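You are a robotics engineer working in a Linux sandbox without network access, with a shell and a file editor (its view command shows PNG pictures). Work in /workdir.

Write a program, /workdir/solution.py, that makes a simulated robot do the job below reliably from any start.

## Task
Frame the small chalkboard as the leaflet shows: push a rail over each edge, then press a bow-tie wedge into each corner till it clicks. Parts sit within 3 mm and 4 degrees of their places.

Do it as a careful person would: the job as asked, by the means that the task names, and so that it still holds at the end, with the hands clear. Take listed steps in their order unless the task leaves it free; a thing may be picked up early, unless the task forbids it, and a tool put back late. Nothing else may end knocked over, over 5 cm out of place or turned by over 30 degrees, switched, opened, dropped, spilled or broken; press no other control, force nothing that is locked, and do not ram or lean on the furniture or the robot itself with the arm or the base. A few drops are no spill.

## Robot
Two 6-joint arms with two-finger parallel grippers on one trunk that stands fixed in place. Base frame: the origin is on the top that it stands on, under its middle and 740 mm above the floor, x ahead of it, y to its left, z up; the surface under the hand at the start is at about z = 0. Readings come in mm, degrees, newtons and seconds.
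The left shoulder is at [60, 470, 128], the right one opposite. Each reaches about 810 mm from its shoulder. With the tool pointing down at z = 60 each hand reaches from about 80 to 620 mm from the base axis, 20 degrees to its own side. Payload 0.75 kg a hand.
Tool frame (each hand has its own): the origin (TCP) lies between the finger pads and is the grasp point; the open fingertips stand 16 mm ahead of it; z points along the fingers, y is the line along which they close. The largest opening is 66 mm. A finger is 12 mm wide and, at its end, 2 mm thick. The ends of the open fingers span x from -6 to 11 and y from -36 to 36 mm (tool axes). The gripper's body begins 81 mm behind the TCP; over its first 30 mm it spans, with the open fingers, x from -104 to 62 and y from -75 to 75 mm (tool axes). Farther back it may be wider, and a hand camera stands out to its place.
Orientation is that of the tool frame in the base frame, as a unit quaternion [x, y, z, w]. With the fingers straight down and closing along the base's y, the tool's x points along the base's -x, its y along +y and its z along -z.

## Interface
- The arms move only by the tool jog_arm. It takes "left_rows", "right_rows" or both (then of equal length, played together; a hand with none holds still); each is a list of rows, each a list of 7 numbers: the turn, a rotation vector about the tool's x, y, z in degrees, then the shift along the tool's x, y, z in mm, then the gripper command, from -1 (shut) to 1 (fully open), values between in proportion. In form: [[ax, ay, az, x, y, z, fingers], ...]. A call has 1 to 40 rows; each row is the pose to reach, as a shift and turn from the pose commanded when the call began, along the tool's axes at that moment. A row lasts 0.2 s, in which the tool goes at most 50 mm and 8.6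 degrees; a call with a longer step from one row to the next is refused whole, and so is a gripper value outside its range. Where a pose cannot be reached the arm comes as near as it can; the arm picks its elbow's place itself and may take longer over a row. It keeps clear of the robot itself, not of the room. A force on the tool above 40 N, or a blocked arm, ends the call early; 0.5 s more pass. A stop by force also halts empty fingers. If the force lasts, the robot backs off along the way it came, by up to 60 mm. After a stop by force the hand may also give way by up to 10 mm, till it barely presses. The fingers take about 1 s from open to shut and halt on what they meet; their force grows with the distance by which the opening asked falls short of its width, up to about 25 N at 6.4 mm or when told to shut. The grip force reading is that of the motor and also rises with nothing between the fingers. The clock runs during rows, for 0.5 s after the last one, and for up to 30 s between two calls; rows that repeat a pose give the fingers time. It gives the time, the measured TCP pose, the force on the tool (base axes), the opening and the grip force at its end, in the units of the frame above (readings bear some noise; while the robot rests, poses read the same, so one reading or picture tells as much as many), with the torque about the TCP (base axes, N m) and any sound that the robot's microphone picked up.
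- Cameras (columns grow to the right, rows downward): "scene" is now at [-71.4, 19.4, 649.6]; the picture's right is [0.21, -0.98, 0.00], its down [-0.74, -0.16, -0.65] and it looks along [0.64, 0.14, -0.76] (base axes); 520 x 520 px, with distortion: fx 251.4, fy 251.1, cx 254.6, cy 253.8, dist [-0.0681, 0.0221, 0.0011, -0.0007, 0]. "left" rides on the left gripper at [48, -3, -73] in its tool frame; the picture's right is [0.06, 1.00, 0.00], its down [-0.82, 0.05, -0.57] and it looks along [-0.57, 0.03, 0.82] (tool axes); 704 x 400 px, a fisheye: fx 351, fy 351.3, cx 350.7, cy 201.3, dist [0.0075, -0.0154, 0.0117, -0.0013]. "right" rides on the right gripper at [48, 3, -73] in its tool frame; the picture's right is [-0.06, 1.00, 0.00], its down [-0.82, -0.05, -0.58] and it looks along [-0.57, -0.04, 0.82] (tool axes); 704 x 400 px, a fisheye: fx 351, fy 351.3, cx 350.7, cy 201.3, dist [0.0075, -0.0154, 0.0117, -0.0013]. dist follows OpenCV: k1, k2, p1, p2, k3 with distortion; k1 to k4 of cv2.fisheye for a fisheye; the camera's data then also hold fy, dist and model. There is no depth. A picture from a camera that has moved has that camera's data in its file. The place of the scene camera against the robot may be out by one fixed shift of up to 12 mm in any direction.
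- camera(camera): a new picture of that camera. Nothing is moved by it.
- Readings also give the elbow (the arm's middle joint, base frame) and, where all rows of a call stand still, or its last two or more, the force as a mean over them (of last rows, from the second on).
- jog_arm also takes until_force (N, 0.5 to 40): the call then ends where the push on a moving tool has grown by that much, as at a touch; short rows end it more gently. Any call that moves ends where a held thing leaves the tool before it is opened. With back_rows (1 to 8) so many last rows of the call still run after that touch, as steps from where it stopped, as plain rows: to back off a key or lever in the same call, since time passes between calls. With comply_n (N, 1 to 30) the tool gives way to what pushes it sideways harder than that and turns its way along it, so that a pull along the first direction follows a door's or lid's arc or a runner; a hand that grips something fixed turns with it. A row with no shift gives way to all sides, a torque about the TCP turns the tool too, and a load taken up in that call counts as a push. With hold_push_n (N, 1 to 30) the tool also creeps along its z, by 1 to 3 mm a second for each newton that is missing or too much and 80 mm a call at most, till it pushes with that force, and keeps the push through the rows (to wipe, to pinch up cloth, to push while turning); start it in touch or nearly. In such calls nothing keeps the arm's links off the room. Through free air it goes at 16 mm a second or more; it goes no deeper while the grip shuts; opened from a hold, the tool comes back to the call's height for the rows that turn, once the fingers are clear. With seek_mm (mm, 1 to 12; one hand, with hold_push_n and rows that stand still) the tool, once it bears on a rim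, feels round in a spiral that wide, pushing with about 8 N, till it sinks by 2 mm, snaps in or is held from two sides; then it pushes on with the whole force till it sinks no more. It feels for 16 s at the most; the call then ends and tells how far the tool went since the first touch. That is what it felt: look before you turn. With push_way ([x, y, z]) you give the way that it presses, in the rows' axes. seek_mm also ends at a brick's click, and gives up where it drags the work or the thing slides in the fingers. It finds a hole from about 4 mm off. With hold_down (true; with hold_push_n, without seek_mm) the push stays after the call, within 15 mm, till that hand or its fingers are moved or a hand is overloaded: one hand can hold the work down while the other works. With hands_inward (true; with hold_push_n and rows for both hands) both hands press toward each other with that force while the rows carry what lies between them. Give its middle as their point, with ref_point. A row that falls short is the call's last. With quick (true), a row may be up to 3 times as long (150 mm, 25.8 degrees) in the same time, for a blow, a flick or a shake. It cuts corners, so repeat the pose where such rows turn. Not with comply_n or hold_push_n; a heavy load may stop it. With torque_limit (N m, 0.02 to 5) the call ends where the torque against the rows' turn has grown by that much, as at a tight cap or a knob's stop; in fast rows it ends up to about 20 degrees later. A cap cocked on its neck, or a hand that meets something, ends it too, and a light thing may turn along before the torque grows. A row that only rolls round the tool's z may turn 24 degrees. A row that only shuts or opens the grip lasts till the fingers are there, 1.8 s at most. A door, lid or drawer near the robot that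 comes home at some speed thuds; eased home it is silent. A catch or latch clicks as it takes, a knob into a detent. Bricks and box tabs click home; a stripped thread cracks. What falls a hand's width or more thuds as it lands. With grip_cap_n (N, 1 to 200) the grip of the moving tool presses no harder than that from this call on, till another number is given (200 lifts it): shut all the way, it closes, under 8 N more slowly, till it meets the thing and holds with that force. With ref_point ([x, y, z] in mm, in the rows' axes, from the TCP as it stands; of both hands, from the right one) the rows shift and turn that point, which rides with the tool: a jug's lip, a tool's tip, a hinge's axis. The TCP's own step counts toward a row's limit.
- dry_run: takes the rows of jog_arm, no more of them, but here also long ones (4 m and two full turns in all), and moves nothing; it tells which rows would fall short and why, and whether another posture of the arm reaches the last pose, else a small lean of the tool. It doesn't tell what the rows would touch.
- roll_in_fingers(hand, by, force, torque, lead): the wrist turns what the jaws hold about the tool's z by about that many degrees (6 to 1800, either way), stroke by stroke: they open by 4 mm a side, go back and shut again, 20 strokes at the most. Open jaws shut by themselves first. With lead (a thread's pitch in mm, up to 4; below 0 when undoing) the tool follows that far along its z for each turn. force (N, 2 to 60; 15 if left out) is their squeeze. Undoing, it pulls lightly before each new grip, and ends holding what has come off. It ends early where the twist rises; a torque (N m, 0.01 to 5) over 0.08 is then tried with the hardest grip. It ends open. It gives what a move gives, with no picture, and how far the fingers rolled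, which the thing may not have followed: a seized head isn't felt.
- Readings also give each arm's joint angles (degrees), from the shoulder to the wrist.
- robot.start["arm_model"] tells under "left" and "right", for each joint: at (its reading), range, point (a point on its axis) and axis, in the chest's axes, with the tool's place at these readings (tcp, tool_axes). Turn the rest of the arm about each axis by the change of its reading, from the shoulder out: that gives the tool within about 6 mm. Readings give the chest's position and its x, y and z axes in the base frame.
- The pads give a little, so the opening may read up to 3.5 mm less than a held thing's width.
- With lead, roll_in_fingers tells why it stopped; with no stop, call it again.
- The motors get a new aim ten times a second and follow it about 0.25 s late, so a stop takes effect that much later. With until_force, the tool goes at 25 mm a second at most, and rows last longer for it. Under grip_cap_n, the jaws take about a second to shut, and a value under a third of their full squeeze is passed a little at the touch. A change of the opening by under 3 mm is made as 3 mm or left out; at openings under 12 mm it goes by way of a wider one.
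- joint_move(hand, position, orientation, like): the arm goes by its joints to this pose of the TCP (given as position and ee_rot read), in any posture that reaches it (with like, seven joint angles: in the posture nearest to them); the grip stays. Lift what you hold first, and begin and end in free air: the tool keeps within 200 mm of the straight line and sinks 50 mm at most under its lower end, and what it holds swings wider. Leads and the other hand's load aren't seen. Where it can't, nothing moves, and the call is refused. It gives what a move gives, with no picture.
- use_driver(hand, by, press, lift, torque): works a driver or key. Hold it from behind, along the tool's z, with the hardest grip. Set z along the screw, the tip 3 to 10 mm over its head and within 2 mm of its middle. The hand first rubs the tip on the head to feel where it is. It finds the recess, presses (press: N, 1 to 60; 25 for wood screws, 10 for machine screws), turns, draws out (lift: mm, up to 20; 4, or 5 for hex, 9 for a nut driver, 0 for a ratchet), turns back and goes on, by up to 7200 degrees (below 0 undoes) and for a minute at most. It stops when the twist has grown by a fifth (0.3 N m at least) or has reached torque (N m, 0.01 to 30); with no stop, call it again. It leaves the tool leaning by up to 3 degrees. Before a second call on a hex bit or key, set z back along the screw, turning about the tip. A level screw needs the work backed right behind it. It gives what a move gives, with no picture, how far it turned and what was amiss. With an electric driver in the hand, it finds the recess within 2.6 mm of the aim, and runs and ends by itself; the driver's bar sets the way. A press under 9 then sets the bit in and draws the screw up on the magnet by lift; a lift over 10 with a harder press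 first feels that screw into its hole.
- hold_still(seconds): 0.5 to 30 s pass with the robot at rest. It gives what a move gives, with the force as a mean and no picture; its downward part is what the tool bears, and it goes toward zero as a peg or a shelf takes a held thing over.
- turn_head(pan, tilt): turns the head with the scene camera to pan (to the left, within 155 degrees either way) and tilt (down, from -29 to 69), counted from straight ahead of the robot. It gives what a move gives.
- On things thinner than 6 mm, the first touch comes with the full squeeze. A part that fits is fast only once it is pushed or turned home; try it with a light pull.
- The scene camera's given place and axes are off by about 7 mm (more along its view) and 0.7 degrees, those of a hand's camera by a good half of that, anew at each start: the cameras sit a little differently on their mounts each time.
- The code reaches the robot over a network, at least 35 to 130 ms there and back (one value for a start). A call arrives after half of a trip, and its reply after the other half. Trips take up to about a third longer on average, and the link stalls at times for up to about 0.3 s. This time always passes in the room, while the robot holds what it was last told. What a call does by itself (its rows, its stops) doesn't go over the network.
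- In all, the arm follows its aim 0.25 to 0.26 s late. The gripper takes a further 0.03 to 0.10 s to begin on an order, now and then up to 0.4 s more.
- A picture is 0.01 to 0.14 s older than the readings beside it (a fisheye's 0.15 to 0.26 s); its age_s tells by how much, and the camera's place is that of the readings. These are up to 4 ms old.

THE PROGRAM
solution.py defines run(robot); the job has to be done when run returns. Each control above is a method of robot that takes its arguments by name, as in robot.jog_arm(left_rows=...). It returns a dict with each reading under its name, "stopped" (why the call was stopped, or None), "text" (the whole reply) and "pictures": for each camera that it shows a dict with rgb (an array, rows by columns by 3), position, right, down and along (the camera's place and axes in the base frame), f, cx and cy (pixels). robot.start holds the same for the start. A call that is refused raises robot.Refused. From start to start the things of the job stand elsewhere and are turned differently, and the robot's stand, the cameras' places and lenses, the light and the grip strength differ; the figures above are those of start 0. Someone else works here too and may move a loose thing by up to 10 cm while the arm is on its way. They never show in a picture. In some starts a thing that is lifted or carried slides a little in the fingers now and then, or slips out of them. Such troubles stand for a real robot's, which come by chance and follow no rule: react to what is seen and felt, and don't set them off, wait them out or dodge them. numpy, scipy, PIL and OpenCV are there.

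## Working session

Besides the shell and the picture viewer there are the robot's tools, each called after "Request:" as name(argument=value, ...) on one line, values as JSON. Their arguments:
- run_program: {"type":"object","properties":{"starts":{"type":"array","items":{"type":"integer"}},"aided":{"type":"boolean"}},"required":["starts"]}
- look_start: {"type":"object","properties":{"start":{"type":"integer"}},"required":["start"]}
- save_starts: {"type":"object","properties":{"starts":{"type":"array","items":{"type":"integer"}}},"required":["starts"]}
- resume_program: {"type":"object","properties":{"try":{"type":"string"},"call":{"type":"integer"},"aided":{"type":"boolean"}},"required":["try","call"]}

Start 0 reads:
time_s: 0.0
left_position: [305.7, 356.7, 298.7]
left_ee_rot: [0.001, 1.0, 0.001, -0.004]
left_ft_force: [0.6, 0.8, -0.1]
left_moment: [-0.01, -0.01, -0.02]
left_gripper_width: 66.0
left_finger_force: 0.0
left_joint angles: [24.7, -15.2, 0.0, 92.6, 0.1, 103.0, 24.5]
left_elbow: [41.0, 479.0, 433.0]
right_position: [289.9, 10.2, 208.6]
right_ee_rot: [-0.001, 1.0, -0.01, -0.005]
right_ft_force: [-0.8, -2.2, -1.7]
right_moment: [0.08, -0.07, -0.01]
right_gripper_width: 66.0
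right_finger_force: 0.0
right_joint angles: [64.4, 49.5, 0.0, 14.7, 0.0, 117.1, 64.3]
right_elbow: [175.0, -229.1, 278.1]
chest position: [-0.1, -0.2, 127.9]
chest axes: [[1.0, -0.0002, 0.0], [0.0002, 1.0, 0.0], [0.0, 0.0, 1.0]]
head pan, tilt: [12.3, 49.4]
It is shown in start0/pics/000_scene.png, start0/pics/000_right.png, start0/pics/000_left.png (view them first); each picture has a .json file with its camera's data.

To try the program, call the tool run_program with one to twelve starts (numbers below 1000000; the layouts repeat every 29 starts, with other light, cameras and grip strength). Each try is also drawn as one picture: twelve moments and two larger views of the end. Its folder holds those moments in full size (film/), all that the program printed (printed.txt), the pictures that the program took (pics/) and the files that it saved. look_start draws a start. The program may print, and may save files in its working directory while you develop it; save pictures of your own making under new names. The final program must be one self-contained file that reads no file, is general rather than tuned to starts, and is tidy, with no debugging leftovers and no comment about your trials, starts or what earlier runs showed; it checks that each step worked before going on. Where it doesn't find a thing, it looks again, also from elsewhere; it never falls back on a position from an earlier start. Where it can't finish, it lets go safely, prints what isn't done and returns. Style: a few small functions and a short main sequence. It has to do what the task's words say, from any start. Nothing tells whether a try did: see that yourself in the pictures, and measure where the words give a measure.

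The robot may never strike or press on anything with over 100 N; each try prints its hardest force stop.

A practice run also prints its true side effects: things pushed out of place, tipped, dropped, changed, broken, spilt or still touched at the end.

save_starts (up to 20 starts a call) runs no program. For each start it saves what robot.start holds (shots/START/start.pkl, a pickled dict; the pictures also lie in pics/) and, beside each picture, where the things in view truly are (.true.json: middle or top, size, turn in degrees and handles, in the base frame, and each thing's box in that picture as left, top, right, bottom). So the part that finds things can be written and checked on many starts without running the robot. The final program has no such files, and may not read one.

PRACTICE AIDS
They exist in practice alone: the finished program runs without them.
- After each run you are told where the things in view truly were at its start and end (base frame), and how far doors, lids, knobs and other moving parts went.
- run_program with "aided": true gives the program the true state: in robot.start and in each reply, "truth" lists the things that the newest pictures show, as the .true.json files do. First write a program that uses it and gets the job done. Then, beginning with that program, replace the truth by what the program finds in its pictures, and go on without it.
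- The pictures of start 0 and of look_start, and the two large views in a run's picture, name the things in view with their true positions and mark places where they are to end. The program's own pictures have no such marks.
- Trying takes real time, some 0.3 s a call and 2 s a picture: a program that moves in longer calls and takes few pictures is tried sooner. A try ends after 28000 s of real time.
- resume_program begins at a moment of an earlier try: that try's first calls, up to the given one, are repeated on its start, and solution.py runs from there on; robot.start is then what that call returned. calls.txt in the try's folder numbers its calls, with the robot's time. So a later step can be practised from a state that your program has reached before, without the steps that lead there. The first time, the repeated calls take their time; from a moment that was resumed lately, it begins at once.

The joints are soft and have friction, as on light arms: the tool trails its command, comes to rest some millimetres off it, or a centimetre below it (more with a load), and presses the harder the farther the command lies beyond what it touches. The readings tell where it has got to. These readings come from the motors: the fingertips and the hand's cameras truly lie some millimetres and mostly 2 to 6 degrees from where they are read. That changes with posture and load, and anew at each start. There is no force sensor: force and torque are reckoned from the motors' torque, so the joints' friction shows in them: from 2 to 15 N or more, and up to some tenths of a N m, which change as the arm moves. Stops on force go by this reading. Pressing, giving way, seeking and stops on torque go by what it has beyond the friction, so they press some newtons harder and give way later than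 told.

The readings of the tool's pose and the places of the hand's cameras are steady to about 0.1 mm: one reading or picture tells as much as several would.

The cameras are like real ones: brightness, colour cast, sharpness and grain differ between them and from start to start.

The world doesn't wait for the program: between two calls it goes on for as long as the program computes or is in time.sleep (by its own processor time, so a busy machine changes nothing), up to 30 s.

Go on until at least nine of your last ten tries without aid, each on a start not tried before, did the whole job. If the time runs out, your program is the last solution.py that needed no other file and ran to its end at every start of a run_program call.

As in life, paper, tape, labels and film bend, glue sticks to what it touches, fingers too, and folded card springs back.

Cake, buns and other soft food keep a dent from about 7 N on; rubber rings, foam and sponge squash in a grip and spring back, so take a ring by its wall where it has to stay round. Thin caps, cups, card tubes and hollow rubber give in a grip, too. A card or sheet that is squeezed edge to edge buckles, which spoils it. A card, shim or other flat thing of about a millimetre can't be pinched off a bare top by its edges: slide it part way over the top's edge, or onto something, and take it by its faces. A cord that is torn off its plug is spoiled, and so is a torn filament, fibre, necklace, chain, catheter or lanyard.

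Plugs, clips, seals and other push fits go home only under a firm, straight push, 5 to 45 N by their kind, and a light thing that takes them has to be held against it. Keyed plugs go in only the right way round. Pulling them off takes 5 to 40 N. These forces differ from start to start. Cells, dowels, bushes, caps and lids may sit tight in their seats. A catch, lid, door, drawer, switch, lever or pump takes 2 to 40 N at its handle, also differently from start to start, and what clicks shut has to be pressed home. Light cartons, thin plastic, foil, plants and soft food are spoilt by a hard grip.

```bash
cd /workdir; ls -laR . | head -50; cat start0/pics/*.json; nproc; free -g; python3 -c "import cv2, numpy, scipy; print(cv2.__version__, numpy.__version__, scipy.__version__)"
```

```text
.:
total 16
drwxr-xr-x  4 agent agent 4096 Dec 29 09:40 .
drwxr-xr-x 22 root  root  4096 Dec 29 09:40 ..
drwxr-xr-x  2 agent agent 4096 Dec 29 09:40 pics
drwxr-xr-x  3 agent agent 4096 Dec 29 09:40 start0

./pics:
total 8
drwxr-xr-x 2 agent agent 4096 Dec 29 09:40 .
drwxr-xr-x 4 agent agent 4096 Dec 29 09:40 ..

./start0:
total 12
drwxr-xr-x 3 agent agent 4096 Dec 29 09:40 .
drwxr-xr-x 4 agent agent 4096 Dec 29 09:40 ..
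drwxr-xr-x 2 agent agent 4096 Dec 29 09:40 pics

./start0/pics:
total 1144
drwxr-xr-x 2 agent agent   4096 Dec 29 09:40 .
drwxr-xr-x 3 agent agent   4096 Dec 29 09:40 ..
-rw-r--r-- 1 agent agent    271 Jan  1  1970 000_left.json
-rw-r--r-- 1 agent agent 442278 Jan  1  1970 000_left.png
-rw-r--r-- 1 agent agent    271 Jan  1  1970 000_right.json
-rw-r--r-- 1 agent agent 332389 Jan  1  1970 000_right.png
-rw-r--r-- 1 agent agent    272 Jan  1  1970 000_scene.json
-rw-r--r-- 1 agent agent 371554 Jan  1  1970 000_scene.png
{"position": [258.9, 354.5, 372.1], "right": [-0.0574, 0.9983, 0.0032], "down": [0.8211, 0.0453, 0.569], "along": [0.5679, 0.0353, -0.8224], "f": 351.0, "cx": 350.7, "cy": 201.3, "fy": 351.3, "dist": [0.0075, -0.0154, 0.0117, -0.0013], "model": "fisheye", "age_s": 0.202}{"position": [243.0, 14.8, 282.2], "right": [0.058, 0.9981, -0.0199], "down": [0.8225, -0.0365, 0.5677], "along": [0.5658, -0.0493, -0.823], "f": 351.0, "cx": 350.7, "cy": 201.3, "fy": 351.3, "dist": [0.0075, -0.0154, 0.0117, -0.0013], "model": "fisheye", "age_s": 0.239}{"position": [-71.4, 19.4, 649.6], "right": [0.2131, -0.977, 0.0], "down": [-0.7421, -0.1618, -0.6504], "along": [0.6355, 0.1386, -0.7596], "f": 251.4, "cx": 254.6, "cy": 253.8, "fy": 251.1, "dist": [-0.0681, 0.0221, 0.0011, -0.0007, 0], "model": "radial", "age_s": 0.025}2
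               total        used        free      shared  buff/cache   available
Mem:               3           0           3           0           0           3
Swap:              0           0           0
4.12.0 2.3.5 1.16.1
```

View /workdir/start0/pics/000_scene.png

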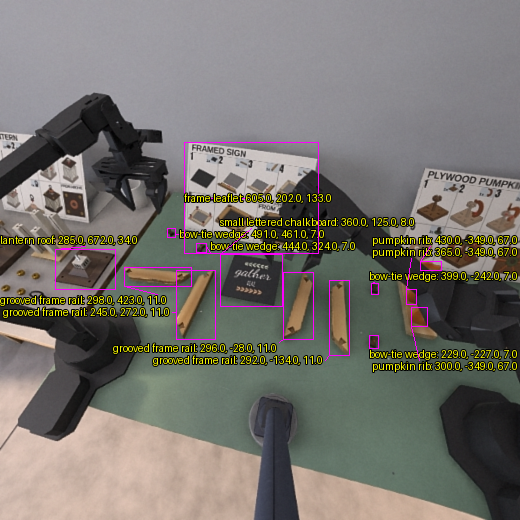

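View /workdir/start0/pics/000_right.png

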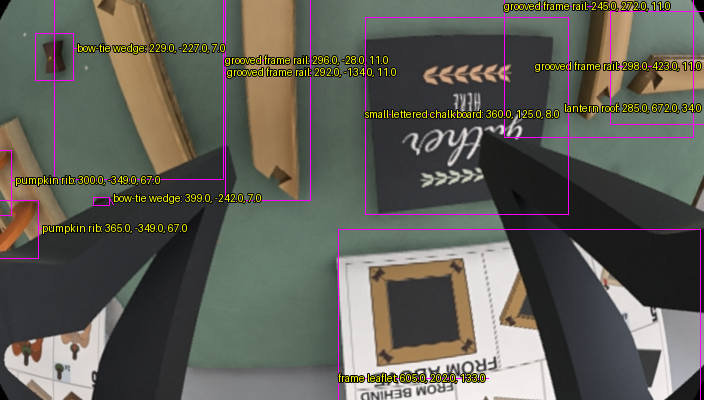

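View /workdir/start0/pics/000_left.png

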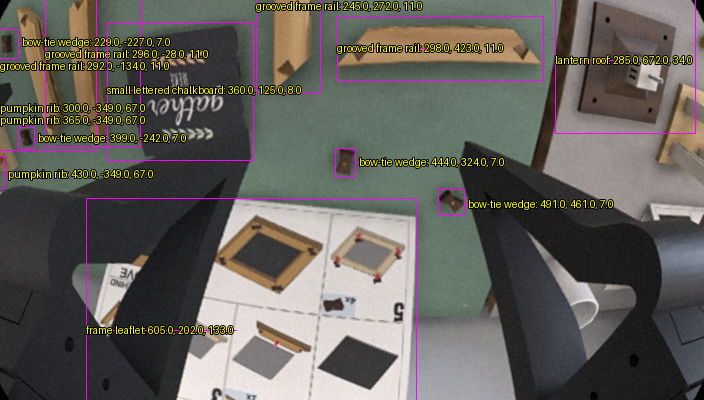

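Request:
save_starts(starts=[0,1,2,3,4,5,6,7,8,9,10,11,12,13,14,15,16,17,18,19])

```text
shots/0: start.pkl, pics/000_scene.true.json, pics/000_right.true.json, pics/000_left.true.json
shots/1: start.pkl, pics/000_scene.true.json, pics/000_right.true.json, pics/000_left.true.json
shots/2: start.pkl, pics/000_scene.true.json, pics/000_right.true.json, pics/000_left.true.json
shots/3: start.pkl, pics/000_scene.true.json, pics/000_right.true.json, pics/000_left.true.json
shots/4: start.pkl, pics/000_scene.true.json, pics/000_right.true.json, pics/000_left.true.json
shots/5: start.pkl, pics/000_scene.true.json, pics/000_right.true.json, pics/000_left.true.json
shots/6: start.pkl, pics/000_scene.true.json, pics/000_right.true.json, pics/000_left.true.json
shots/7: start.pkl, pics/000_scene.true.json, pics/000_right.true.json, pics/000_left.true.json
shots/8: start.pkl, pics/000_scene.true.json, pics/000_right.true.json, pics/000_left.true.json
shots/9: start.pkl, pics/000_scene.true.json, pics/000_right.true.json, pics/000_left.true.json
shots/10: start.pkl, pics/000_scene.true.json, pics/000_right.true.json, pics/000_left.true.json
shots/11: start.pkl, pics/000_scene.true.json, pics/000_right.true.json, pics/000_left.true.json
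shots/12: start.pkl, pics/000_scene.true.json, pics/000_right.true.json, pics/000_left.true.json
shots/13: start.pkl, pics/000_scene.true.json, pics/000_right.true.json, pics/000_left.true.json
shots/14: start.pkl, pics/000_scene.true.json, pics/000_right.true.json, pics/000_left.true.json
shots/15: start.pkl, pics/000_scene.true.json, pics/000_right.true.json, pics/000_left.true.json
shots/16: start.pkl, pics/000_scene.true.json, pics/000_right.true.json, pics/000_left.true.json
shots/17: start.pkl, pics/000_scene.true.json, pics/000_right.true.json, pics/000_left.true.json
shots/18: start.pkl, pics/000_scene.true.json, pics/000_right.true.json, pics/000_left.true.json
shots/19: start.pkl, pics/000_scene.true.json, pics/000_right.true.json, pics/000_left.true.json
```

```bash
cd /workdir; ls shots/0 shots/0/pics; cat shots/0/pics/000_scene.true.json; echo; python3 -c "
import pickle,pprint
d=pickle.load(open('shots/0/start.pkl','rb'))
for k,v in d.items():
    if k=='pictures':
        for c,p in v.items(): print(c,{a:(b if a!='rgb' else b.shape) for a,b in p.items()})
    else: print(k, v)
"
```

```text
shots/0:
pics
start.pkl

shots/0/pics:
000_left.json
000_left.png
000_left.true.json
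000_right.json
000_right.png
000_right.true.json
000_scene.json
000_scene.png
000_scene.true.json
{"time_s": 0.0, "things": [{"name": "grooved frame rail", "centre": [298.0, 423.0, 11.0], "size": [220.0, 36.0, 22.0], "yaw": 96.0, "tilt": 0, "foot_top_z": [0.0, 22.0], "box": [124, 267, 191, 286]}, {"name": "grooved frame rail", "centre": [296.0, -28.0, 11.0], "size": [220.0, 36.0, 22.0], "yaw": 172.0, "tilt": 0, "foot_top_z": [0.0, 22.0], "box": [283, 272, 313, 339]}, {"name": "grooved frame rail", "centre": [292.0, -134.0, 11.0], "size": [220.0, 36.0, 22.0], "yaw": 3.0, "tilt": 0, "foot_top_z": [0.0, 22.0], "box": [329, 280, 349, 355]}, {"name": "grooved frame rail", "centre": [245.0, 272.0, 11.0], "size": [220.0, 36.0, 22.0], "yaw": -3.0, "tilt": 0, "foot_top_z": [0.0, 22.0], "box": [176, 270, 215, 339]}, {"name": "bow-tie wedge", "centre": [491.0, 461.0, 7.0], "size": [33.0, 33.0, 14.0], "yaw": 8.0, "tilt": 0, "foot_top_z": [0.0, 14.0], "box": [167, 228, 175, 237]}, {"name": "bow-tie wedge", "centre": [444.0, 324.0, 7.0], "size": [33.0, 33.0, 14.0], "yaw": 124.0, "tilt": 0, "foot_top_z": [0.0, 14.0], "box": [196, 243, 206, 252]}, {"name": "bow-tie wedge", "centre": [229.0, -227.0, 7.0], "size": [33.0, 33.0, 14.0], "yaw": -60.0, "tilt": 0, "foot_top_z": [0.0, 14.0], "box": [369, 335, 378, 348]}, {"name": "bow-tie wedge", "centre": [399.0, -242.0, 7.0], "size": [33.0, 33.0, 14.0], "yaw": -50.0, "tilt": 0, "foot_top_z": [0.0, 14.0], "box": [371, 283, 378, 294]}, {"name": "small lettered chalkboard", "centre": [360.0, 125.0, 8.0], "size": [160.0, 160.0, 4.0], "yaw": -90.0, "tilt": 0, "foot_top_z": [6.0, 10.0], "box": [220, 254, 282, 306]}, {"name": "frame leaflet", "centre": [605.0, 202.0, 133.0], "size": [420.0, 193.0, 265.0], "yaw": -93.0, "tilt": 0, "foot_top_z": [0.0,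 265.0], "box": [184, 142, 318, 253]}, {"name": "pumpkin rib", "centre": [300.0, -349.0, 67.0], "size": [76.0, 8.0, 116.0], "yaw": 90.0, "tilt": 0, "foot_top_z": [9.0, 125.0], "box": [411, 307, 427, 326]}, {"name": "pumpkin rib", "centre": [365.0, -349.0, 67.0], "size": [76.0, 8.0, 116.0], "yaw": 90.0, "tilt": 0, "foot_top_z": [9.0, 125.0], "box": [406, 289, 416, 304]}, {"name": "pumpkin rib", "centre": [430.0, -349.0, 67.0], "size": [76.0, 8.0, 116.0], "yaw": 90.0, "tilt": 0, "foot_top_z": [9.0, 125.0], "box": [420, 261, 441, 270]}, {"name": "lantern roof", "centre": [285.0, 672.0, 34.0], "size": [136.0, 136.0, 68.0], "yaw": -88.0, "tilt": 0, "foot_top_z": [0.0, 68.0], "box": [55, 249, 115, 289]}]}
stopped None
text time_s: 0.0
left_position: [305.7, 356.7, 298.7]
left_ee_rot: [0.001, 1.0, 0.001, -0.004]
left_ft_force: [0.6, 0.8, -0.1]
left_moment: [-0.01, -0.01, -0.02]
left_gripper_width: 66.0
left_finger_force: 0.0
left_joint angles: [24.7, -15.2, 0.0, 92.6, 0.1, 103.0, 24.5]
left_elbow: [41.0, 479.0, 433.0]
right_position: [289.9, 10.2, 208.6]
right_ee_rot: [-0.001, 1.0, -0.01, -0.005]
right_ft_force: [-0.8, -2.2, -1.7]
right_moment: [0.08, -0.07, -0.01]
right_gripper_width: 66.0
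right_finger_force: 0.0
right_joint angles: [64.4, 49.5, 0.0, 14.7, 0.0, 117.1, 64.3]
right_elbow: [175.0, -229.1, 278.1]
chest position: [-0.1, -0.2, 127.9]
chest axes: [[1.0, -0.0002, 0.0], [0.0002, 1.0, 0.0], [0.0, 0.0, 1.0]]
head pan, tilt: [12.3, 49.4]
time_s 0.0
left_position [305.7, 356.7, 298.7]
left_ee_rot [0.001, 1.0, 0.001, -0.004]
left_ft_force [0.6, 0.8, -0.1]
left_moment [-0.01, -0.01, -0.02]
left_gripper_width 66.0
left_finger_force 0.0
left_joint angles [24.7, -15.2, 0.0, 92.6, 0.1, 103.0, 24.5]
left_elbow [41.0, 479.0, 433.0]
right_position [289.9, 10.2, 208.6]
right_ee_rot [-0.001, 1.0, -0.01, -0.005]
right_ft_force [-0.8, -2.2, -1.7]
right_moment [0.08, -0.07, -0.01]
right_gripper_width 66.0
right_finger_force 0.0
right_joint angles [64.4, 49.5, 0.0, 14.7, 0.0, 117.1, 64.3]
right_elbow [175.0, -229.1, 278.1]
chest position [-0.1, -0.2, 127.9]
chest axes [[1.0, -0.0002, 0.0], [0.0002, 1.0, 0.0], [0.0, 0.0, 1.0]]
head pan, tilt [12.3, 49.4]
scene {'position': array([-71.4,  19.4, 649.6]), 'right': array([ 0.2131, -0.977 ,  0.    ]), 'down': array([-0.7421, -0.1618, -0.6504]), 'along': array([ 0.6355,  0.1386, -0.7596]), 'f': 251.4, 'cx': 254.6, 'cy': 253.8, 'fy': 251.1, 'dist': array([-0.0681,  0.0221,  0.0011, -0.0007,  0.    ]), 'model': 'radial', 'age_s': 0.025, 'rgb': (520, 520, 3)}
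right {'position': array([243. ,  14.8, 282.2]), 'right': array([ 0.058 ,  0.9981, -0.0199]), 'down': array([ 0.8225, -0.0365,  0.5677]), 'along': array([ 0.5658, -0.0493, -0.823 ]), 'f': 351.0, 'cx': 350.7, 'cy': 201.3, 'fy': 351.3, 'dist': array([ 0.0075, -0.0154,  0.0117, -0.0013]), 'model': 'fisheye', 'age_s': 0.239, 'rgb': (400, 704, 3)}
left {'position': array([258.9, 354.5, 372.1]), 'right': array([-0.0574,  0.9983,  0.0032]), 'down': array([0.8211, 0.0453, 0.569 ]), 'along': array([ 0.5679,  0.0353, -0.8224]), 'f': 351.0, 'cx': 350.7, 'cy': 201.3, 'fy': 351.3, 'dist': array([ 0.0075, -0.0154,  0.0117, -0.0013]), 'model': 'fisheye', 'age_s': 0.202, 'rgb': (400, 704, 3)}
arm_model {'left': {'at': [24.68, -15.15, 0.0, 92.59, 0.08, 103.03, 24.53], 'range': [[-175.0, 175.0], [-104.0, 70.0], [0.0, 0.0], [2.0, 178.0], [-175.0, 175.0], [-105.0, 126.0], [-175.0, 175.0]], 'point': [[60.0, 470.0, -48.0], [60.0, 470.0, 0.0], [60.0, 470.0, 0.0], [41.0, 478.7, 305.2], [218.4, 397.2, 348.7], [307.0, 356.5, 370.4], [306.2, 356.7, 265.7]], 'axis': [[0.0, 0.0, -1.0], [0.4175, 0.9087, 0.0], [0.0, 0.0, 0.0], [0.4175, 0.9087, 0.0], [-0.8869, 0.4075, -0.2175], [0.4177, 0.9086, -0.0014], [0.0079, -0.0021, 1.0]], 'slides': [False, False, False, False, False, False, False], 'tcp': [305.5, 356.9, 170.7], 'tool_axes': [[-1.0, 0.0021, 0.0071], [0.0021, 1.0, 0.0021], [-0.0071, 0.0021, -1.0]]}, 'right': {'at': [64.4, 49.49, 0.0, 14.7, 0.05, 117.1, 64.27], 'range': [[-175.0, 175.0], [-104.0, 70.0], [0.0, 0.0], [2.0, 178.0], [-175.0, 175.0], [-105.0, 126.0], [-175.0, 175.0]], 'point': [[60.0, -470.0, -48.0], [60.0, -470.0, 0.0], [60.0, -470.0, 0.0], [175.3, -229.4, 149.6], [253.1, -67.0, 236.7], [292.0, 14.1, 280.2], [290.9, 12.1, 175.5]], 'axis': [[0.0, 0.0, 1.0], [-0.9018, 0.4321, 0.0], [0.0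, 0.0, 0.0], [-0.9018, 0.4321, 0.0], [0.389, 0.8119, 0.4353], [-0.902, 0.4318, 0.0008], [-0.0104, -0.0199, -0.9997]], 'slides': [False, False, False, False, False, False, False], 'tcp': [290.0, 10.2, 80.5], 'tool_axes': [[-1.0, -0.0017, 0.0096], [-0.0019, 0.9998, -0.0199], [-0.0096, -0.0199, -0.9998]]}}
```

Request:
save_starts(starts=[20,21,22,23,24,25,26,27,28])

```text
shots/20: start.pkl, pics/000_scene.true.json, pics/000_right.true.json, pics/000_left.true.json
shots/21: start.pkl, pics/000_scene.true.json, pics/000_right.true.json, pics/000_left.true.json
shots/22: start.pkl, pics/000_scene.true.json, pics/000_right.true.json, pics/000_left.true.json
shots/23: start.pkl, pics/000_scene.true.json, pics/000_right.true.json, pics/000_left.true.json
shots/24: start.pkl, pics/000_scene.true.json, pics/000_right.true.json, pics/000_left.true.json
shots/25: start.pkl, pics/000_scene.true.json, pics/000_right.true.json, pics/000_left.true.json
shots/26: start.pkl, pics/000_scene.true.json, pics/000_right.true.json, pics/000_left.true.json
shots/27: start.pkl, pics/000_scene.true.json, pics/000_right.true.json, pics/000_left.true.json
shots/28: start.pkl, pics/000_scene.true.json, pics/000_right.true.json, pics/000_left.true.json
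```

```bash
cd /workdir; mkdir -p dev; cat > dev/lay.py <<'E'
import json,pickle,numpy as np
for s in range(29):
    d=pickle.load(open(f'shots/{s}/start.pkl','rb'))
    th={}
    for c in ['scene','left','right']:
        for t in json.load(open(f'shots/{s}/pics/000_{c}.true.json'))['things']:
            th[(t['name'],tuple(t['centre']))]=t
    print('==',s,'L',d['left_position'],'R',d['right_position'],d['head pan, tilt'],d['chest position'], d['pictures']['scene']['position'])
    for k,t in sorted(th.items()):
        if any(w in k[0] for w in ['rail','wedge','chalk','frame leaf']): print('   ',t['name'][:14],t['centre'],t['size'],t['yaw'],t['tilt'],t['foot_top_z'])
    print('    other:',[(k[0],k[1]) for k in th if not any(w in k[0] for w in ['rail','wedge','chalk','frame leaf'])])
E
python3 dev/lay.py | head -180
```

```text
== 0 L [305.7, 356.7, 298.7] R [289.9, 10.2, 208.6] [12.3, 49.4] [-0.1, -0.2, 127.9] [-71.4  19.4 649.6]
    bow-tie wedge [229.0, -227.0, 7.0] [33.0, 33.0, 14.0] -60.0 0 [0.0, 14.0]
    bow-tie wedge [399.0, -242.0, 7.0] [33.0, 33.0, 14.0] -50.0 0 [0.0, 14.0]
    bow-tie wedge [444.0, 324.0, 7.0] [33.0, 33.0, 14.0] 124.0 0 [0.0, 14.0]
    bow-tie wedge [491.0, 461.0, 7.0] [33.0, 33.0, 14.0] 8.0 0 [0.0, 14.0]
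    frame leaflet [605.0, 202.0, 133.0] [420.0, 193.0, 265.0] -93.0 0 [0.0, 265.0]
    grooved frame  [245.0, 272.0, 11.0] [220.0, 36.0, 22.0] -3.0 0 [0.0, 22.0]
    grooved frame  [292.0, -134.0, 11.0] [220.0, 36.0, 22.0] 3.0 0 [0.0, 22.0]
    grooved frame  [296.0, -28.0, 11.0] [220.0, 36.0, 22.0] 172.0 0 [0.0, 22.0]
    grooved frame  [298.0, 423.0, 11.0] [220.0, 36.0, 22.0] 96.0 0 [0.0, 22.0]
    small lettered [360.0, 125.0, 8.0] [160.0, 160.0, 4.0] -90.0 0 [6.0, 10.0]
    other: [('pumpkin rib', (300.0, -349.0, 67.0)), ('pumpkin rib', (365.0, -349.0, 67.0)), ('pumpkin rib', (430.0, -349.0, 67.0)), ('lantern roof', (285.0, 672.0, 34.0))]
== 1 L [395.6, 291.1, 243.8] R [349.2, -59.5, 211.3] [12.4, 63.5] [0.1, 0.1, 128.1] [-90.1  15.3 629.6]
    bow-tie wedge [183.0, -221.0, 7.0] [33.0, 33.0, 14.0] 93.0 0 [0.0, 14.0]
    bow-tie wedge [370.0, -202.0, 7.0] [33.0, 33.0, 14.0] -111.0 0 [0.0, 14.0]
    bow-tie wedge [388.0, 475.0, 7.0] [33.0, 33.0, 14.0] 108.0 0 [0.0, 14.0]
    bow-tie wedge [588.0, 485.0, 7.0] [33.0, 33.0, 14.0] 20.0 0 [0.0, 14.0]
    frame leaflet [609.0, 154.0, 133.0] [420.0, 193.0, 265.0] -91.0 0 [0.0, 265.0]
    grooved frame  [314.0, 313.0, 11.0] [220.0, 36.0, 22.0] -170.0 0 [0.0, 22.0]
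    grooved frame  [349.0, -31.0, 11.0] [220.0, 36.0, 22.0] 23.0 0 [0.0, 22.0]
    grooved frame  [368.0, 389.0, 11.0] [220.0, 36.0, 22.0] 2.0 0 [0.0, 22.0]
    grooved frame  [522.0, -236.0, 11.0] [220.0, 36.0, 22.0] -177.0 0 [0.0, 22.0]
    small lettered [360.0, 125.0, 8.0] [160.0, 160.0, 4.0] -90.0 0 [6.0, 10.0]
    other: [('pumpkin rib', (365.0, -349.0, 67.0)), ('pumpkin rib', (300.0, -349.0, 67.0)), ('pumpkin rib', (430.0, -349.0, 67.0))]
== 2 L [331.2, 326.2, 313.4] R [395.8, -470.6, 204.7] [8.5, 58.1] [0.0, 0.0, 128.0] [-81.5  11.7 636.6]
    bow-tie wedge [222.0, 251.0, 7.0] [33.0, 33.0, 14.0] -136.0 0 [0.0, 14.0]
    bow-tie wedge [270.0, -272.0, 7.0] [33.0, 33.0, 14.0] -18.0 0 [0.0, 14.0]
    bow-tie wedge [358.0, 429.0, 7.0] [33.0, 33.0, 14.0] -5.0 0 [0.0, 14.0]
    bow-tie wedge [381.0, -248.0, 7.0] [33.0, 33.0, 14.0] 147.0 0 [0.0, 14.0]
    frame leaflet [498.0, 75.0, 133.0] [420.0, 193.0, 265.0] -95.0 0 [0.0, 265.0]
    grooved frame  [194.0, -61.0, 11.0] [220.0, 36.0, 22.0] -3.0 0 [0.0, 22.0]
    grooved frame  [208.0, -151.0, 11.0] [220.0, 36.0, 22.0] 1.0 0 [0.0, 22.0]
    grooved frame  [260.0, 310.0, 11.0] [220.0, 36.0, 22.0] 180.0 0 [0.0, 22.0]
    grooved frame  [286.0, 368.0, 11.0] [220.0, 36.0, 22.0] 180.0 0 [0.0, 22.0]
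    small lettered [260.0, 125.0, 8.0] [160.0, 160.0, 4.0] -90.0 0 [6.0, 10.0]
    other: [('pumpkin leaflet', (519.0, -535.0, 133.0)), ('pumpkin rib', (330.0, -349.0, 67.0)), ('pumpkin rib', (265.0, -349.0, 67.0)), ('slotted oak stand', (265.0, -535.0, 64.0)), ('pumpkin rib', (200.0, -349.0, 67.0))]
== 3 L [297.2, 407.2, 267.9] R [396.1, -469.7, 205.0] [18.3, 62.0] [0.1, 0.1, 128.4] [-90.   23.3 631.5]
    bow-tie wedge [190.0, 126.0, 7.0] [33.0, 33.0, 14.0] 161.0 0 [0.0, 14.0]
    bow-tie wedge [202.0, 545.0, 7.0] [33.0, 33.0, 14.0] -5.0 0 [0.0, 14.0]
    bow-tie wedge [325.0, 490.0, 7.0] [33.0, 33.0, 14.0] 12.0 0 [0.0, 14.0]
    bow-tie wedge [415.0, 60.0, 7.0] [33.0, 33.0, 14.0] 48.0 0 [0.0, 14.0]
    frame leaflet [559.0, 192.0, 133.0] [420.0, 193.0, 265.0] -89.0 0 [0.0, 265.0]
    grooved frame  [210.0, 320.0, 11.0] [220.0, 36.0, 22.0] -175.0 0 [0.0, 22.0]
    grooved frame  [277.0, -23.0, 11.0] [220.0, 36.0, 22.0] -13.0 0 [0.0, 22.0]
    grooved frame  [323.0, 427.0, 11.0] [220.0, 36.0, 22.0] 176.0 0 [0.0, 22.0]
    grooved frame  [409.0, -160.0, 11.0] [220.0, 36.0, 22.0] 161.0 0 [0.0, 22.0]
    small lettered [310.0, 175.0, 8.0] [160.0, 160.0, 4.0] -90.0 0 [6.0, 10.0]
    other: [('slotted oak stand', (315.0, -485.0, 64.0)), ('pumpkin leaflet', (569.0, -485.0, 133.0)), ('pumpkin rib', (380.0, -299.0, 67.0)), ('pumpkin rib', (315.0, -299.0, 67.0)), ('pumpkin rib', (250.0, -299.0, 67.0)), ('lantern roof', (235.0, 722.0, 34.0))]
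== 4 L [312.9, 278.2, 281.3] R [289.2, -19.0, 211.7] [15.9, 61.9] [-0.0, 0.1, 128.2] [-88.9  20.4 631.5]
    bow-tie wedge [174.0, -145.0, 7.0] [33.0, 33.0, 14.0] 5.0 0 [0.0, 14.0]
    bow-tie wedge [278.0, 420.0, 7.0] [33.0, 33.0, 14.0] 173.0 0 [0.0, 14.0]
    bow-tie wedge [336.0, 510.0, 7.0] [33.0, 33.0, 14.0] 1.0 0 [0.0, 14.0]
    bow-tie wedge [399.0, -222.0, 7.0] [33.0, 33.0, 14.0] 59.0 0 [0.0, 14.0]
    frame leaflet [600.0, 25.0, 133.0] [420.0, 193.0, 265.0] -89.0 0 [0.0, 265.0]
    grooved frame  [346.0, 277.0, 11.0] [220.0, 36.0, 22.0] -164.0 0 [0.0, 22.0]
    grooved frame  [362.0, -36.0, 11.0] [220.0, 36.0, 22.0] -9.0 0 [0.0, 22.0]
    grooved frame  [372.0, -115.0, 11.0] [220.0, 36.0, 22.0] -5.0 0 [0.0, 22.0]
    grooved frame  [431.0, 413.0, 11.0] [220.0, 36.0, 22.0] 163.0 0 [0.0, 22.0]
    small lettered [360.0, 125.0, 8.0] [160.0, 160.0, 4.0] -90.0 0 [6.0, 10.0]
    other: [('pumpkin rib', (300.0, -349.0, 67.0)), ('pumpkin rib', (365.0, -349.0, 67.0)), ('pumpkin rib', (430.0, -349.0, 67.0))]
== 5 L [352.6, 487.7, 305.7] R [395.8, -469.3, 204.5] [21.3, 61.1] [0.1, -0.1, 128.0] [-90.1  27.2 632.6]
    bow-tie wedge [256.0, -181.0, 7.0] [33.0, 33.0, 14.0] 47.0 0 [0.0, 14.0]
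    bow-tie wedge [368.0, 586.0, 7.0] [33.0, 33.0, 14.0] -20.0 0 [0.0, 14.0]
    bow-tie wedge [511.0, 538.0, 7.0] [33.0, 33.0, 14.0] 156.0 0 [0.0, 14.0]
    bow-tie wedge [532.0, -133.0, 7.0] [33.0, 33.0, 14.0] -122.0 0 [0.0, 14.0]
    frame leaflet [599.0, 245.0, 133.0] [420.0, 193.0, 265.0] -94.0 0 [0.0, 265.0]
    grooved frame  [221.0, 10.0, 11.0] [220.0, 36.0, 22.0] 160.0 0 [0.0, 22.0]
    grooved frame  [284.0, 459.0, 11.0] [220.0, 36.0, 22.0] -162.0 0 [0.0, 22.0]
    grooved frame  [325.0, -97.0, 11.0] [220.0, 36.0, 22.0] -1.0 0 [0.0, 22.0]
    grooved frame  [341.0, 347.0, 11.0] [220.0, 36.0, 22.0] -9.0 0 [0.0, 22.0]
    other: [('slotted oak stand', (365.0, -485.0, 64.0)), ('pumpkin rib', (365.0, -299.0, 67.0)), ('pumpkin rib', (430.0, -299.0, 67.0)), ('pumpkin rib', (300.0, -299.0, 67.0)), ('pumpkin leaflet', (619.0, -485.0, 133.0)), ('lantern roof', (285.0, 722.0, 34.0)), ('grooved corner post', (380.0, 850.0, 70.0))]
== 6 L [359.8, 325.1, 253.9] R [396.0, -469.4, 204.9] [8.2, 65.0] [0.1, 0.0, 127.8] [-91.4   9.8 627.8]
    bow-tie wedge [349.0, 265.0, 7.0] [33.0, 33.0, 14.0] 173.0 0 [0.0, 14.0]
    bow-tie wedge [352.0, -3.0, 7.0] [33.0, 33.0, 14.0] 0.0 0 [0.0, 14.0]
    bow-tie wedge [405.0, 510.0, 7.0] [33.0, 33.0, 14.0] 38.0 0 [0.0, 14.0]
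    bow-tie wedge [486.0, -160.0, 7.0] [33.0, 33.0, 14.0] 76.0 0 [0.0, 14.0]
    frame leaflet [504.0, 115.0, 133.0] [420.0, 193.0, 265.0] -89.0 0 [0.0, 265.0]
    grooved frame  [206.0, 300.0, 11.0] [220.0, 36.0, 22.0] 0.0 0 [0.0, 22.0]
    grooved frame  [207.0, -194.0, 11.0] [220.0, 36.0, 22.0] 14.0 0 [0.0, 22.0]
    grooved frame  [259.0, -80.0, 11.0] [220.0, 36.0, 22.0] 168.0 0 [0.0, 22.0]
    grooved frame  [363.0, 394.0, 11.0] [220.0, 36.0, 22.0] -15.0 0 [0.0, 22.0]
    small lettered [260.0, 125.0, 8.0] [160.0, 160.0, 4.0] -90.0 0 [6.0, 10.0]
    other: [('pumpkin leaflet', (519.0, -535.0, 133.0)), ('pumpkin rib', (330.0, -349.0, 67.0)), ('pumpkin rib', (265.0, -349.0, 67.0)), ('slotted oak stand', (265.0, -535.0, 64.0)), ('pumpkin rib', (200.0, -349.0, 67.0)), ('mug', (535.0, 685.0, 48.0))]
== 7 L [304.7, 287.5, 317.4] R [290.1, 3.5, 211.0] [19.4, 63.2] [0.1, 0.1, 127.9] [-92.2  24.  630. ]
    bow-tie wedge [251.0, 501.0, 7.0] [33.0, 33.0, 14.0] 103.0 0 [0.0, 14.0]
    bow-tie wedge [256.0, -196.0, 7.0] [33.0, 33.0, 14.0] 103.0 0 [0.0, 14.0]
    bow-tie wedge [300.0, -38.0, 7.0] [33.0, 33.0, 14.0] -145.0 0 [0.0, 14.0]
    bow-tie wedge [528.0, 386.0, 7.0] [33.0, 33.0, 14.0] -70.0 0 [0.0, 14.0]
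    frame leaflet [619.0, 125.0, 133.0] [420.0, 193.0, 265.0] -90.0 0 [0.0, 265.0]
    grooved frame  [150.0, 181.0, 11.0] [220.0, 36.0, 22.0] 163.0 0 [0.0, 22.0]
    grooved frame  [371.0, 390.0, 11.0] [220.0, 36.0, 22.0] -172.0 0 [0.0, 22.0]
    grooved frame  [388.0, -133.0, 11.0] [220.0, 36.0, 22.0] 5.0 0 [0.0, 22.0]
    grooved frame  [488.0, 62.0, 11.0] [220.0, 36.0, 22.0] -89.0 0 [0.0, 22.0]
    small lettered [360.0, 125.0, 8.0] [160.0, 160.0, 4.0] -90.0 0 [6.0, 10.0]
    other: [('pumpkin rib', (300.0, -349.0, 67.0)), ('pumpkin rib', (365.0, -349.0, 67.0)), ('pumpkin rib', (430.0, -349.0, 67.0))]
== 8 L [302.9, 183.5, 269.4] R [334.6, -116.1, 212.6] [4.9, 57.4] [0.1, -0.0, 128.1] [-79.9   6.9 637.6]
    bow-tie wedge [163.0, 49.0, 7.0] [33.0, 33.0, 14.0] 40.0 0 [0.0, 14.0]
    bow-tie wedge [222.0, 124.0, 7.0] [33.0, 33.0, 14.0] 5.0 0 [0.0, 14.0]
    bow-tie wedge [458.0, 264.0, 7.0] [33.0, 33.0, 14.0] 75.0 0 [0.0, 14.0]
    bow-tie wedge [486.0, -216.0, 7.0] [33.0, 33.0, 14.0] -161.0 0 [0.0, 14.0]
    frame leaflet [611.0, 131.0, 133.0] [420.0, 193.0, 265.0] -91.0 0 [0.0, 265.0]
    grooved frame  [296.0, -190.0, 11.0] [220.0, 36.0, 22.0] 29.0 0 [0.0, 22.0]
    grooved frame  [343.0, -78.0, 11.0] [220.0, 36.0, 22.0] 2.0 0 [0.0, 22.0]
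    grooved frame  [367.0, 329.0, 11.0] [220.0, 36.0, 22.0] -179.0 0 [0.0, 22.0]
    grooved frame  [437.0, 385.0, 11.0] [220.0, 36.0, 22.0] -180.0 0 [0.0, 22.0]
    small lettered [360.0, 125.0, 8.0] [160.0, 160.0, 4.0] -90.0 0 [6.0, 10.0]
    other: [('pumpkin rib', (365.0, -349.0, 67.0)), ('pumpkin rib', (300.0, -349.0, 67.0)), ('pumpkin rib', (430.0, -349.0, 67.0))]
== 9 L [355.2, 451.8, 257.7] R [500.9, -470.7, 202.6] [15.4, 67.6] [-0.2, 0.0, 127.9] [-97.2  17.3 624.7]
    bow-tie wedge [111.0, 162.0, 7.0] [33.0, 33.0, 14.0] -146.0 0 [0.0, 14.0]
    bow-tie wedge [145.0, 78.0, 7.0] [33.0, 33.0, 14.0] -76.0 0 [0.0, 14.0]
    bow-tie wedge [317.0, 242.0, 7.0] [33.0, 33.0, 14.0] -80.0 0 [0.0, 14.0]
    bow-tie wedge [319.0, -231.0, 7.0] [33.0, 33.0, 14.0] 175.0 0 [0.0, 14.0]
    grooved frame  [205.0, -130.0, 11.0] [220.0, 36.0, 22.0] 1.0 0 [0.0, 22.0]
    grooved frame  [256.0, -61.0, 11.0] [220.0, 36.0, 22.0] -3.0 0 [0.0, 22.0]
    grooved frame  [260.0, 310.0, 11.0] [220.0, 36.0, 22.0] 180.0 0 [0.0, 22.0]
    grooved frame  [303.0, 445.0, 11.0] [220.0, 36.0, 22.0] -52.0 0 [0.0, 22.0]
    other: [('pumpkin leaflet', (519.0, -535.0, 133.0)), ('pumpkin rib', (330.0, -349.0, 67.0)), ('pumpkin rib', (265.0, -349.0, 67.0)), ('slotted oak stand', (265.0, -535.0, 64.0)), ('pumpkin rib', (200.0, -349.0, 67.0)), ('mug', (535.0, 685.0, 48.0)), ('lantern roof', (185.0, 672.0, 34.0)), ('grooved corner post', (280.0, 800.0, 70.0))]
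== 10 L [328.3, 320.8, 250.9] R [290.0, -1.6, 211.5] [5.5, 56.9] [0.0, -0.1, 128.1] [-79.3   7.7 638.4]
    bow-tie wedge [277.0, -222.0, 7.0] [33.0, 33.0, 14.0] 29.0 0 [0.0, 14.0]
    bow-tie wedge [310.0, 448.0, 7.0] [33.0, 33.0, 14.0] 104.0 0 [0.0, 14.0]
    bow-tie wedge [468.0, -190.0, 7.0] [33.0, 33.0, 14.0] 50.0 0 [0.0, 14.0]
    bow-tie wedge [549.0, 482.0, 7.0] [33.0, 33.0, 14.0] 7.0 0 [0.0, 14.0]
    frame leaflet [619.0, 125.0, 133.0] [420.0, 193.0, 265.0] -90.0 0 [0.0, 265.0]
    grooved frame  [267.0, -128.0, 11.0] [220.0, 36.0, 22.0] 21.0 0 [0.0, 22.0]
    grooved frame  [291.0, 273.0, 11.0] [220.0, 36.0, 22.0] 176.0 0 [0.0, 22.0]
    grooved frame  [318.0, -7.0, 11.0] [220.0, 36.0, 22.0] 8.0 0 [0.0, 22.0]
    grooved frame  [349.0, 372.0, 11.0] [220.0, 36.0, 22.0] 179.0 0 [0.0, 22.0]
    small lettered [360.0, 125.0, 8.0] [160.0, 160.0, 4.0] -90.0 0 [6.0, 10.0]
    other: [('pumpkin rib', (300.0, -349.0, 67.0)), ('pumpkin rib', (365.0, -349.0, 67.0)), ('pumpkin rib', (430.0, -349.0, 67.0)), ('lantern roof', (285.0, 672.0, 34.0))]
== 11 L [321.8, 268.0, 282.3] R [289.4, -14.2, 212.2] [9.9, 55.1] [-0.1, 0.1, 128.0] [-77.7  14.4 640.9]
    bow-tie wedge [134.0, -201.0, 7.0] [33.0, 33.0, 14.0] 55.0 0 [0.0, 14.0]
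    bow-tie wedge [222.0, 422.0, 7.0] [33.0, 33.0, 14.0] -142.0 0 [0.0, 14.0]
    bow-tie wedge [293.0, 425.0, 7.0] [33.0, 33.0, 14.0] -18.0 0 [0.0, 14.0]
    bow-tie wedge [420.0, -200.0, 7.0] [33.0, 33.0, 14.0] -12.0 0 [0.0, 14.0]
    frame leaflet [594.0, 114.0, 133.0] [420.0, 193.0, 265.0] -87.0 0 [0.0, 265.0]
    grooved frame  [267.0, 268.0, 11.0] [220.0, 36.0, 22.0] 1.0 0 [0.0, 22.0]
    grooved frame  [280.0, 339.0, 11.0] [220.0, 36.0, 22.0] -173.0 0 [0.0, 22.0]
    grooved frame  [303.0, -33.0, 11.0] [220.0, 36.0, 22.0] 163.0 0 [0.0, 22.0]
    grooved frame  [359.0, -126.0, 11.0] [220.0, 36.0, 22.0] -1.0 0 [0.0, 22.0]
    small lettered [360.0, 125.0, 8.0] [160.0, 160.0, 4.0] -90.0 0 [6.0, 10.0]
    other: [('pumpkin rib', (300.0, -349.0, 67.0)), ('pumpkin rib', (365.0, -349.0, 67.0)), ('pumpkin rib', (430.0, -349.0, 67.0))]
== 12 L [339.5, 327.3, 249.9] R [396.1, -470.2, 205.1] [16.7, 57.4] [0.0, -0.2, 127.8] [-83.   23.2 637.6]
    bow-tie wedge [279.0, 495.0, 7.0] [33.0, 33.0, 14.0] 14.0 0 [0.0, 14.0]
    bow-tie wedge [343.0, -247.0, 7.0] [33.0, 33.0, 14.0] -158.0 0 [0.0, 14.0]
    bow-tie wedge [508.0, -205.0, 7.0] [33.0, 33.0, 14.0] 7.0 0 [0.0, 14.0]
    bow-tie wedge [525.0, 480.0, 7.0] [33.0, 33.0, 14.0] 123.0 0 [0.0, 14.0]
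    frame leaflet [609.0, 182.0, 133.0] [420.0, 193.0, 265.0] -94.0 0 [0.0, 265.0]
    grooved frame  [142.0, 240.0, 11.0] [220.0, 36.0, 22.0] -148.0 0 [0.0, 22.0]
    grooved frame  [309.0, -3.0, 11.0] [220.0, 36.0, 22.0] 3.0 0 [0.0, 22.0]
    grooved frame  [331.0, 423.0, 11.0] [220.0, 36.0, 22.0] 174.0 0 [0.0, 22.0]
    grooved frame  [428.0, -98.0, 11.0] [220.0, 36.0, 22.0] -11.0 0 [0.0, 22.0]
    small lettered [360.0, 125.0, 8.0] [160.0, 160.0, 4.0] -90.0 0 [6.0, 10.0]
    other: [('pumpkin rib', (365.0, -349.0, 67.0)), ('pumpkin rib', (430.0, -349.0, 67.0)), ('slotted oak stand', (365.0, -535.0, 64.0)), ('pumpkin rib', (300.0, -349.0, 67.0)), ('pumpkin leaflet', (619.0, -535.0, 133.0)), ('lantern roof', (285.0, 672.0, 34.0))]
== 13 L [353.2, 224.2, 214.6] R [350.5, -49.8, 211.2] [14.0, 53.1] [0.1, -0.0, 128.3] [-76.4  20.8 643.9]
    bow-tie wedge [182.0, 140.0, 7.0] [33.0, 33.0, 14.0] 0.0 0 [0.0, 14.0]
    bow-tie wedge [287.0, -139.0, 7.0] [33.0, 33.0, 14.0] 161.0 0 [0.0, 14.0]
    bow-tie wedge [380.0, -205.0, 7.0] [33.0, 33.0, 14.0] 177.0 0 [0.0, 14.0]
    bow-tie wedge [483.0, 462.0, 7.0] [33.0, 33.0, 14.0] -104.0 0 [0.0, 14.0]
    frame leaflet [586.0, 185.0, 133.0] [420.0, 193.0, 265.0] -90.0 0 [0.0, 265.0]
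    grooved frame  [249.0, 302.0, 11.0] [220.0, 36.0, 22.0] 175.0 0 [0.0, 22.0]
    grooved frame  [313.0, 392.0, 11.0] [220.0, 36.0, 22.0] -167.0 0 [0.0, 22.0]
    grooved frame  [315.0, -24.0, 11.0] [220.0, 36.0, 22.0] 161.0 0 [0.0, 22.0]
    grooved frame  [446.0, -115.0, 11.0] [220.0, 36.0, 22.0] -1.0 0 [0.0, 22.0]
    small lettered [360.0, 125.0, 8.0] [160.0, 160.0, 4.0] -90.0 0 [6.0, 10.0]
    other: [('pumpkin rib', (365.0, -349.0, 67.0)), ('pumpkin rib', (300.0, -349.0, 67.0)), ('pumpkin rib', (430.0, -349.0, 67.0))]
== 14 L [278.4, 220.2, 318.1] R [289.5, -16.8, 211.7] [12.8, 52.6] [-0.1, 0.0, 128.2] [-75.3  19.2 644.8]
    bow-tie wedge [191.0, 451.0, 7.0] [33.0, 33.0, 14.0] -97.0 0 [0.0, 14.0]
    bow-tie wedge [361.0, -235.0, 7.0] [33.0, 33.0, 14.0] 22.0 0 [0.0, 14.0]
    bow-tie wedge [468.0, 353.0, 7.0] [33.0, 33.0, 14.0] 3.0 0 [0.0, 14.0]
    bow-tie wedge [507.0, -139.0, 7.0] [33.0, 33.0, 14.0] 157.0 0 [0.0, 14.0]
    frame leaflet [602.0, 119.0, 133.0] [420.0, 193.0, 265.0] -89.0 0 [0.0, 265.0]
    grooved frame  [284.0, -119.0, 11.0] [220.0, 36.0, 22.0] -2.0 0 [0.0, 22.0]
    grooved frame  [298.0, 282.0, 11.0] [220.0, 36.0, 22.0] 177.0 0 [0.0, 22.0]
    grooved frame  [300.0, 372.0, 11.0] [220.0, 36.0, 22.0] -176.0 0 [0.0, 22.0]
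    grooved frame  [373.0, -46.0, 11.0] [220.0, 36.0, 22.0] 2.0 0 [0.0, 22.0]
    small lettered [360.0, 125.0, 8.0] [160.0, 160.0, 4.0] -90.0 0 [6.0, 10.0]
    other: [('pumpkin rib', (300.0, -349.0, 67.0)), ('pumpkin rib', (365.0, -349.0, 67.0)), ('pumpkin rib', (430.0, -349.0, 67.0))]
== 15 L [290.8, 301.3, 332.3] R [396.0, -470.1, 204.9] [19.2, 68.8] [-0.0, -0.2, 128.1] [-100.3   20.8  623.4]
    bow-tie wedge [197.0, 513.0, 7.0] [33.0, 33.0, 14.0] -101.0 0 [0.0, 14.0]
    bow-tie wedge [367.0, 559.0, 7.0] [33.0, 33.0, 14.0] 114.0 0 [0.0, 14.0]Traceback (most recent call last):
  File "/workdir/dev/lay.py", line 11, in <module>
    print('    other:',[(k[0],k[1]) for k in th if not any(w in k[0] for w in ['rail','wedge','chalk','frame leaf'])])
    ~~~~~^^^^^^^^^^^^^^^^^^^^^^^^^^^^^^^^^^^^^^^^^^^^^^^^^^^^^^^^^^^^^^^^^^^^^^^^^^^^^^^^^^^^^^^^^^^^^^^^^^^^^^^^^^^^^
BrokenPipeError: [Errno 32] Broken pipe
```

```bash
cd /workdir; python3 -c "
import pickle,numpy as np,cv2
ims=[pickle.load(open(f'shots/{s}/start.pkl','rb'))['pictures']['scene']['rgb'] for s in range(29)]
for k in range(0,29,12):
    sub=ims[k:k+12]
    while len(sub)<12: sub.append(np.zeros_like(ims[0]))
    im=np.vstack([np.hstack([i[60:420] for i in sub[r*3:r*3+3]]) for r in range(4)])
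    cv2.imwrite(f'dev/sc{k}.png',im[...,::-1])
"
```

```text
(no output)
```

```bash
cd /workdir; cat > dev/lay2.py <<'E'
import json,pickle,numpy as np
for s in range(29):
    d=pickle.load(open(f'shots/{s}/start.pkl','rb'))
    th={}
    for c in ['scene','left','right']:
        for t in json.load(open(f'shots/{s}/pics/000_{c}.true.json'))['things']:
            th[(t['name'],tuple(t['centre']))]=t
    f=lambda w:[(int(t['centre'][0]),int(t['centre'][1]),int(t['yaw'])) for k,t in sorted(th.items()) if w in k[0]]
    if s>=15: print(s,'B',f('chalk'),'Lf',f('frame leaf'),'R',f('rail'),'W',f('wedge'))
E
python3 dev/lay2.py
```

```text
15 B [(310, 175, -90)] Lf [(542, 194, -92)] R [(133, 138, 79), (185, -77, -27), (276, 352, 170), (292, 434, 0)] W [(197, 513, -101), (367, 559, 114), (374, 22, 145), (460, -121, 63)]
16 B [(360, 125, -90)] Lf [(611, 119, -89)] R [(323, -18, 174), (360, 380, 180), (380, 288, -21), (381, -121, -10)] W [(203, 447, 95), (296, -222, -122), (424, 476, -82), (566, -127, -173)]
17 B [(360, 125, -90)] Lf [(598, 184, -93)] R [(307, -3, -173), (327, 376, 177), (336, 318, -180), (338, -107, -16)] W [(179, 159, 72), (322, 446, -35), (345, -277, -168), (530, -89, 88)]
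18 B [(360, 125, -90)] Lf [(591, 212, -93)] R [(279, 274, 173), (297, -24, -4), (348, 401, -172), (351, -112, 4)] W [(228, 60, 65), (290, -221, -119), (331, 474, 83), (451, 492, -87)]
19 B [(260, 125, -90)] Lf [(518, 96, -90)] R [(112, 125, 96), (164, -160, 0), (177, -63, -1), (221, 284, -172)] W [(241, -250, 128), (337, 492, -53), (372, -216, 61), (379, 246, 124)]
20 B [(310, 175, -90)] Lf [(544, 127, -91)] R [(264, 347, -177), (274, 14, -18), (314, 424, -179), (318, -90, -5)] W [(203, -174, -20), (279, 507, 110), (426, 504, 34), (488, -126, 65)]
21 B [(310, 125, -90)] Lf [(569, 125, -90)] R [(310, -130, 0), (322, 368, 33), (339, -78, 1), (345, -9, -171)] W [(154, 371, 44), (253, -214, 136), (317, -273, -124), (349, 482, -175)]
22 B [(360, 225, -90)] Lf [(619, 225, -90)] R [(291, -66, 179), (308, 56, -169), (381, 467, -164), (394, 615, -24)] W [(227, -185, 80), (347, 360, 85), (415, 338, -175), (466, 70, 72)]
23 B [(360, 125, -90)] Lf [(593, 238, -93)] R [(269, 272, -173), (294, 386, -168), (372, -59, -3), (448, -156, 160)] W [(213, -226, -63), (367, 479, 166), (383, 7, -19), (426, 279, -64)]
24 B [(360, 125, -90)] Lf [(598, 68, -95)] R [(305, 270, -169), (347, -66, 6), (360, -130, 0), (402, 408, 3)] W [(181, 399, -176), (203, 44, 145), (241, -198, 63), (504, 503, 61)]
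25 B [] Lf [] R [(312, -82, 168), (369, 396, -170), (377, 299, 172), (421, -188, -167)] W [(237, 82, 102), (243, 23, 166), (365, 487, 109), (540, 483, 111)]
26 B [(360, 125, -90)] Lf [(609, 88, -88)] R [(307, -173, 9), (312, 264, -177), (333, 382, 171), (350, -71, -2)] W [(183, 436, -75), (329, -10, 177), (462, -1, -164), (504, 498, 134)]
27 B [(360, 125, -90)] Lf [(616, 110, -91)] R [(225, -17, 10), (313, 454, 170), (370, 354, -173), (425, -160, 4)] W [(349, 272, -153), (395, 529, -3), (405, -45, 141), (568, -222, 13)]
28 B [(360, 125, -90)] Lf [(600, 180, -89)] R [(290, -166, -2), (324, 372, 180), (353, -67, 3), (370, 310, -179)] W [(186, 456, -105), (244, 170, 179), (392, -5, 53), (436, -209, -169)]
```

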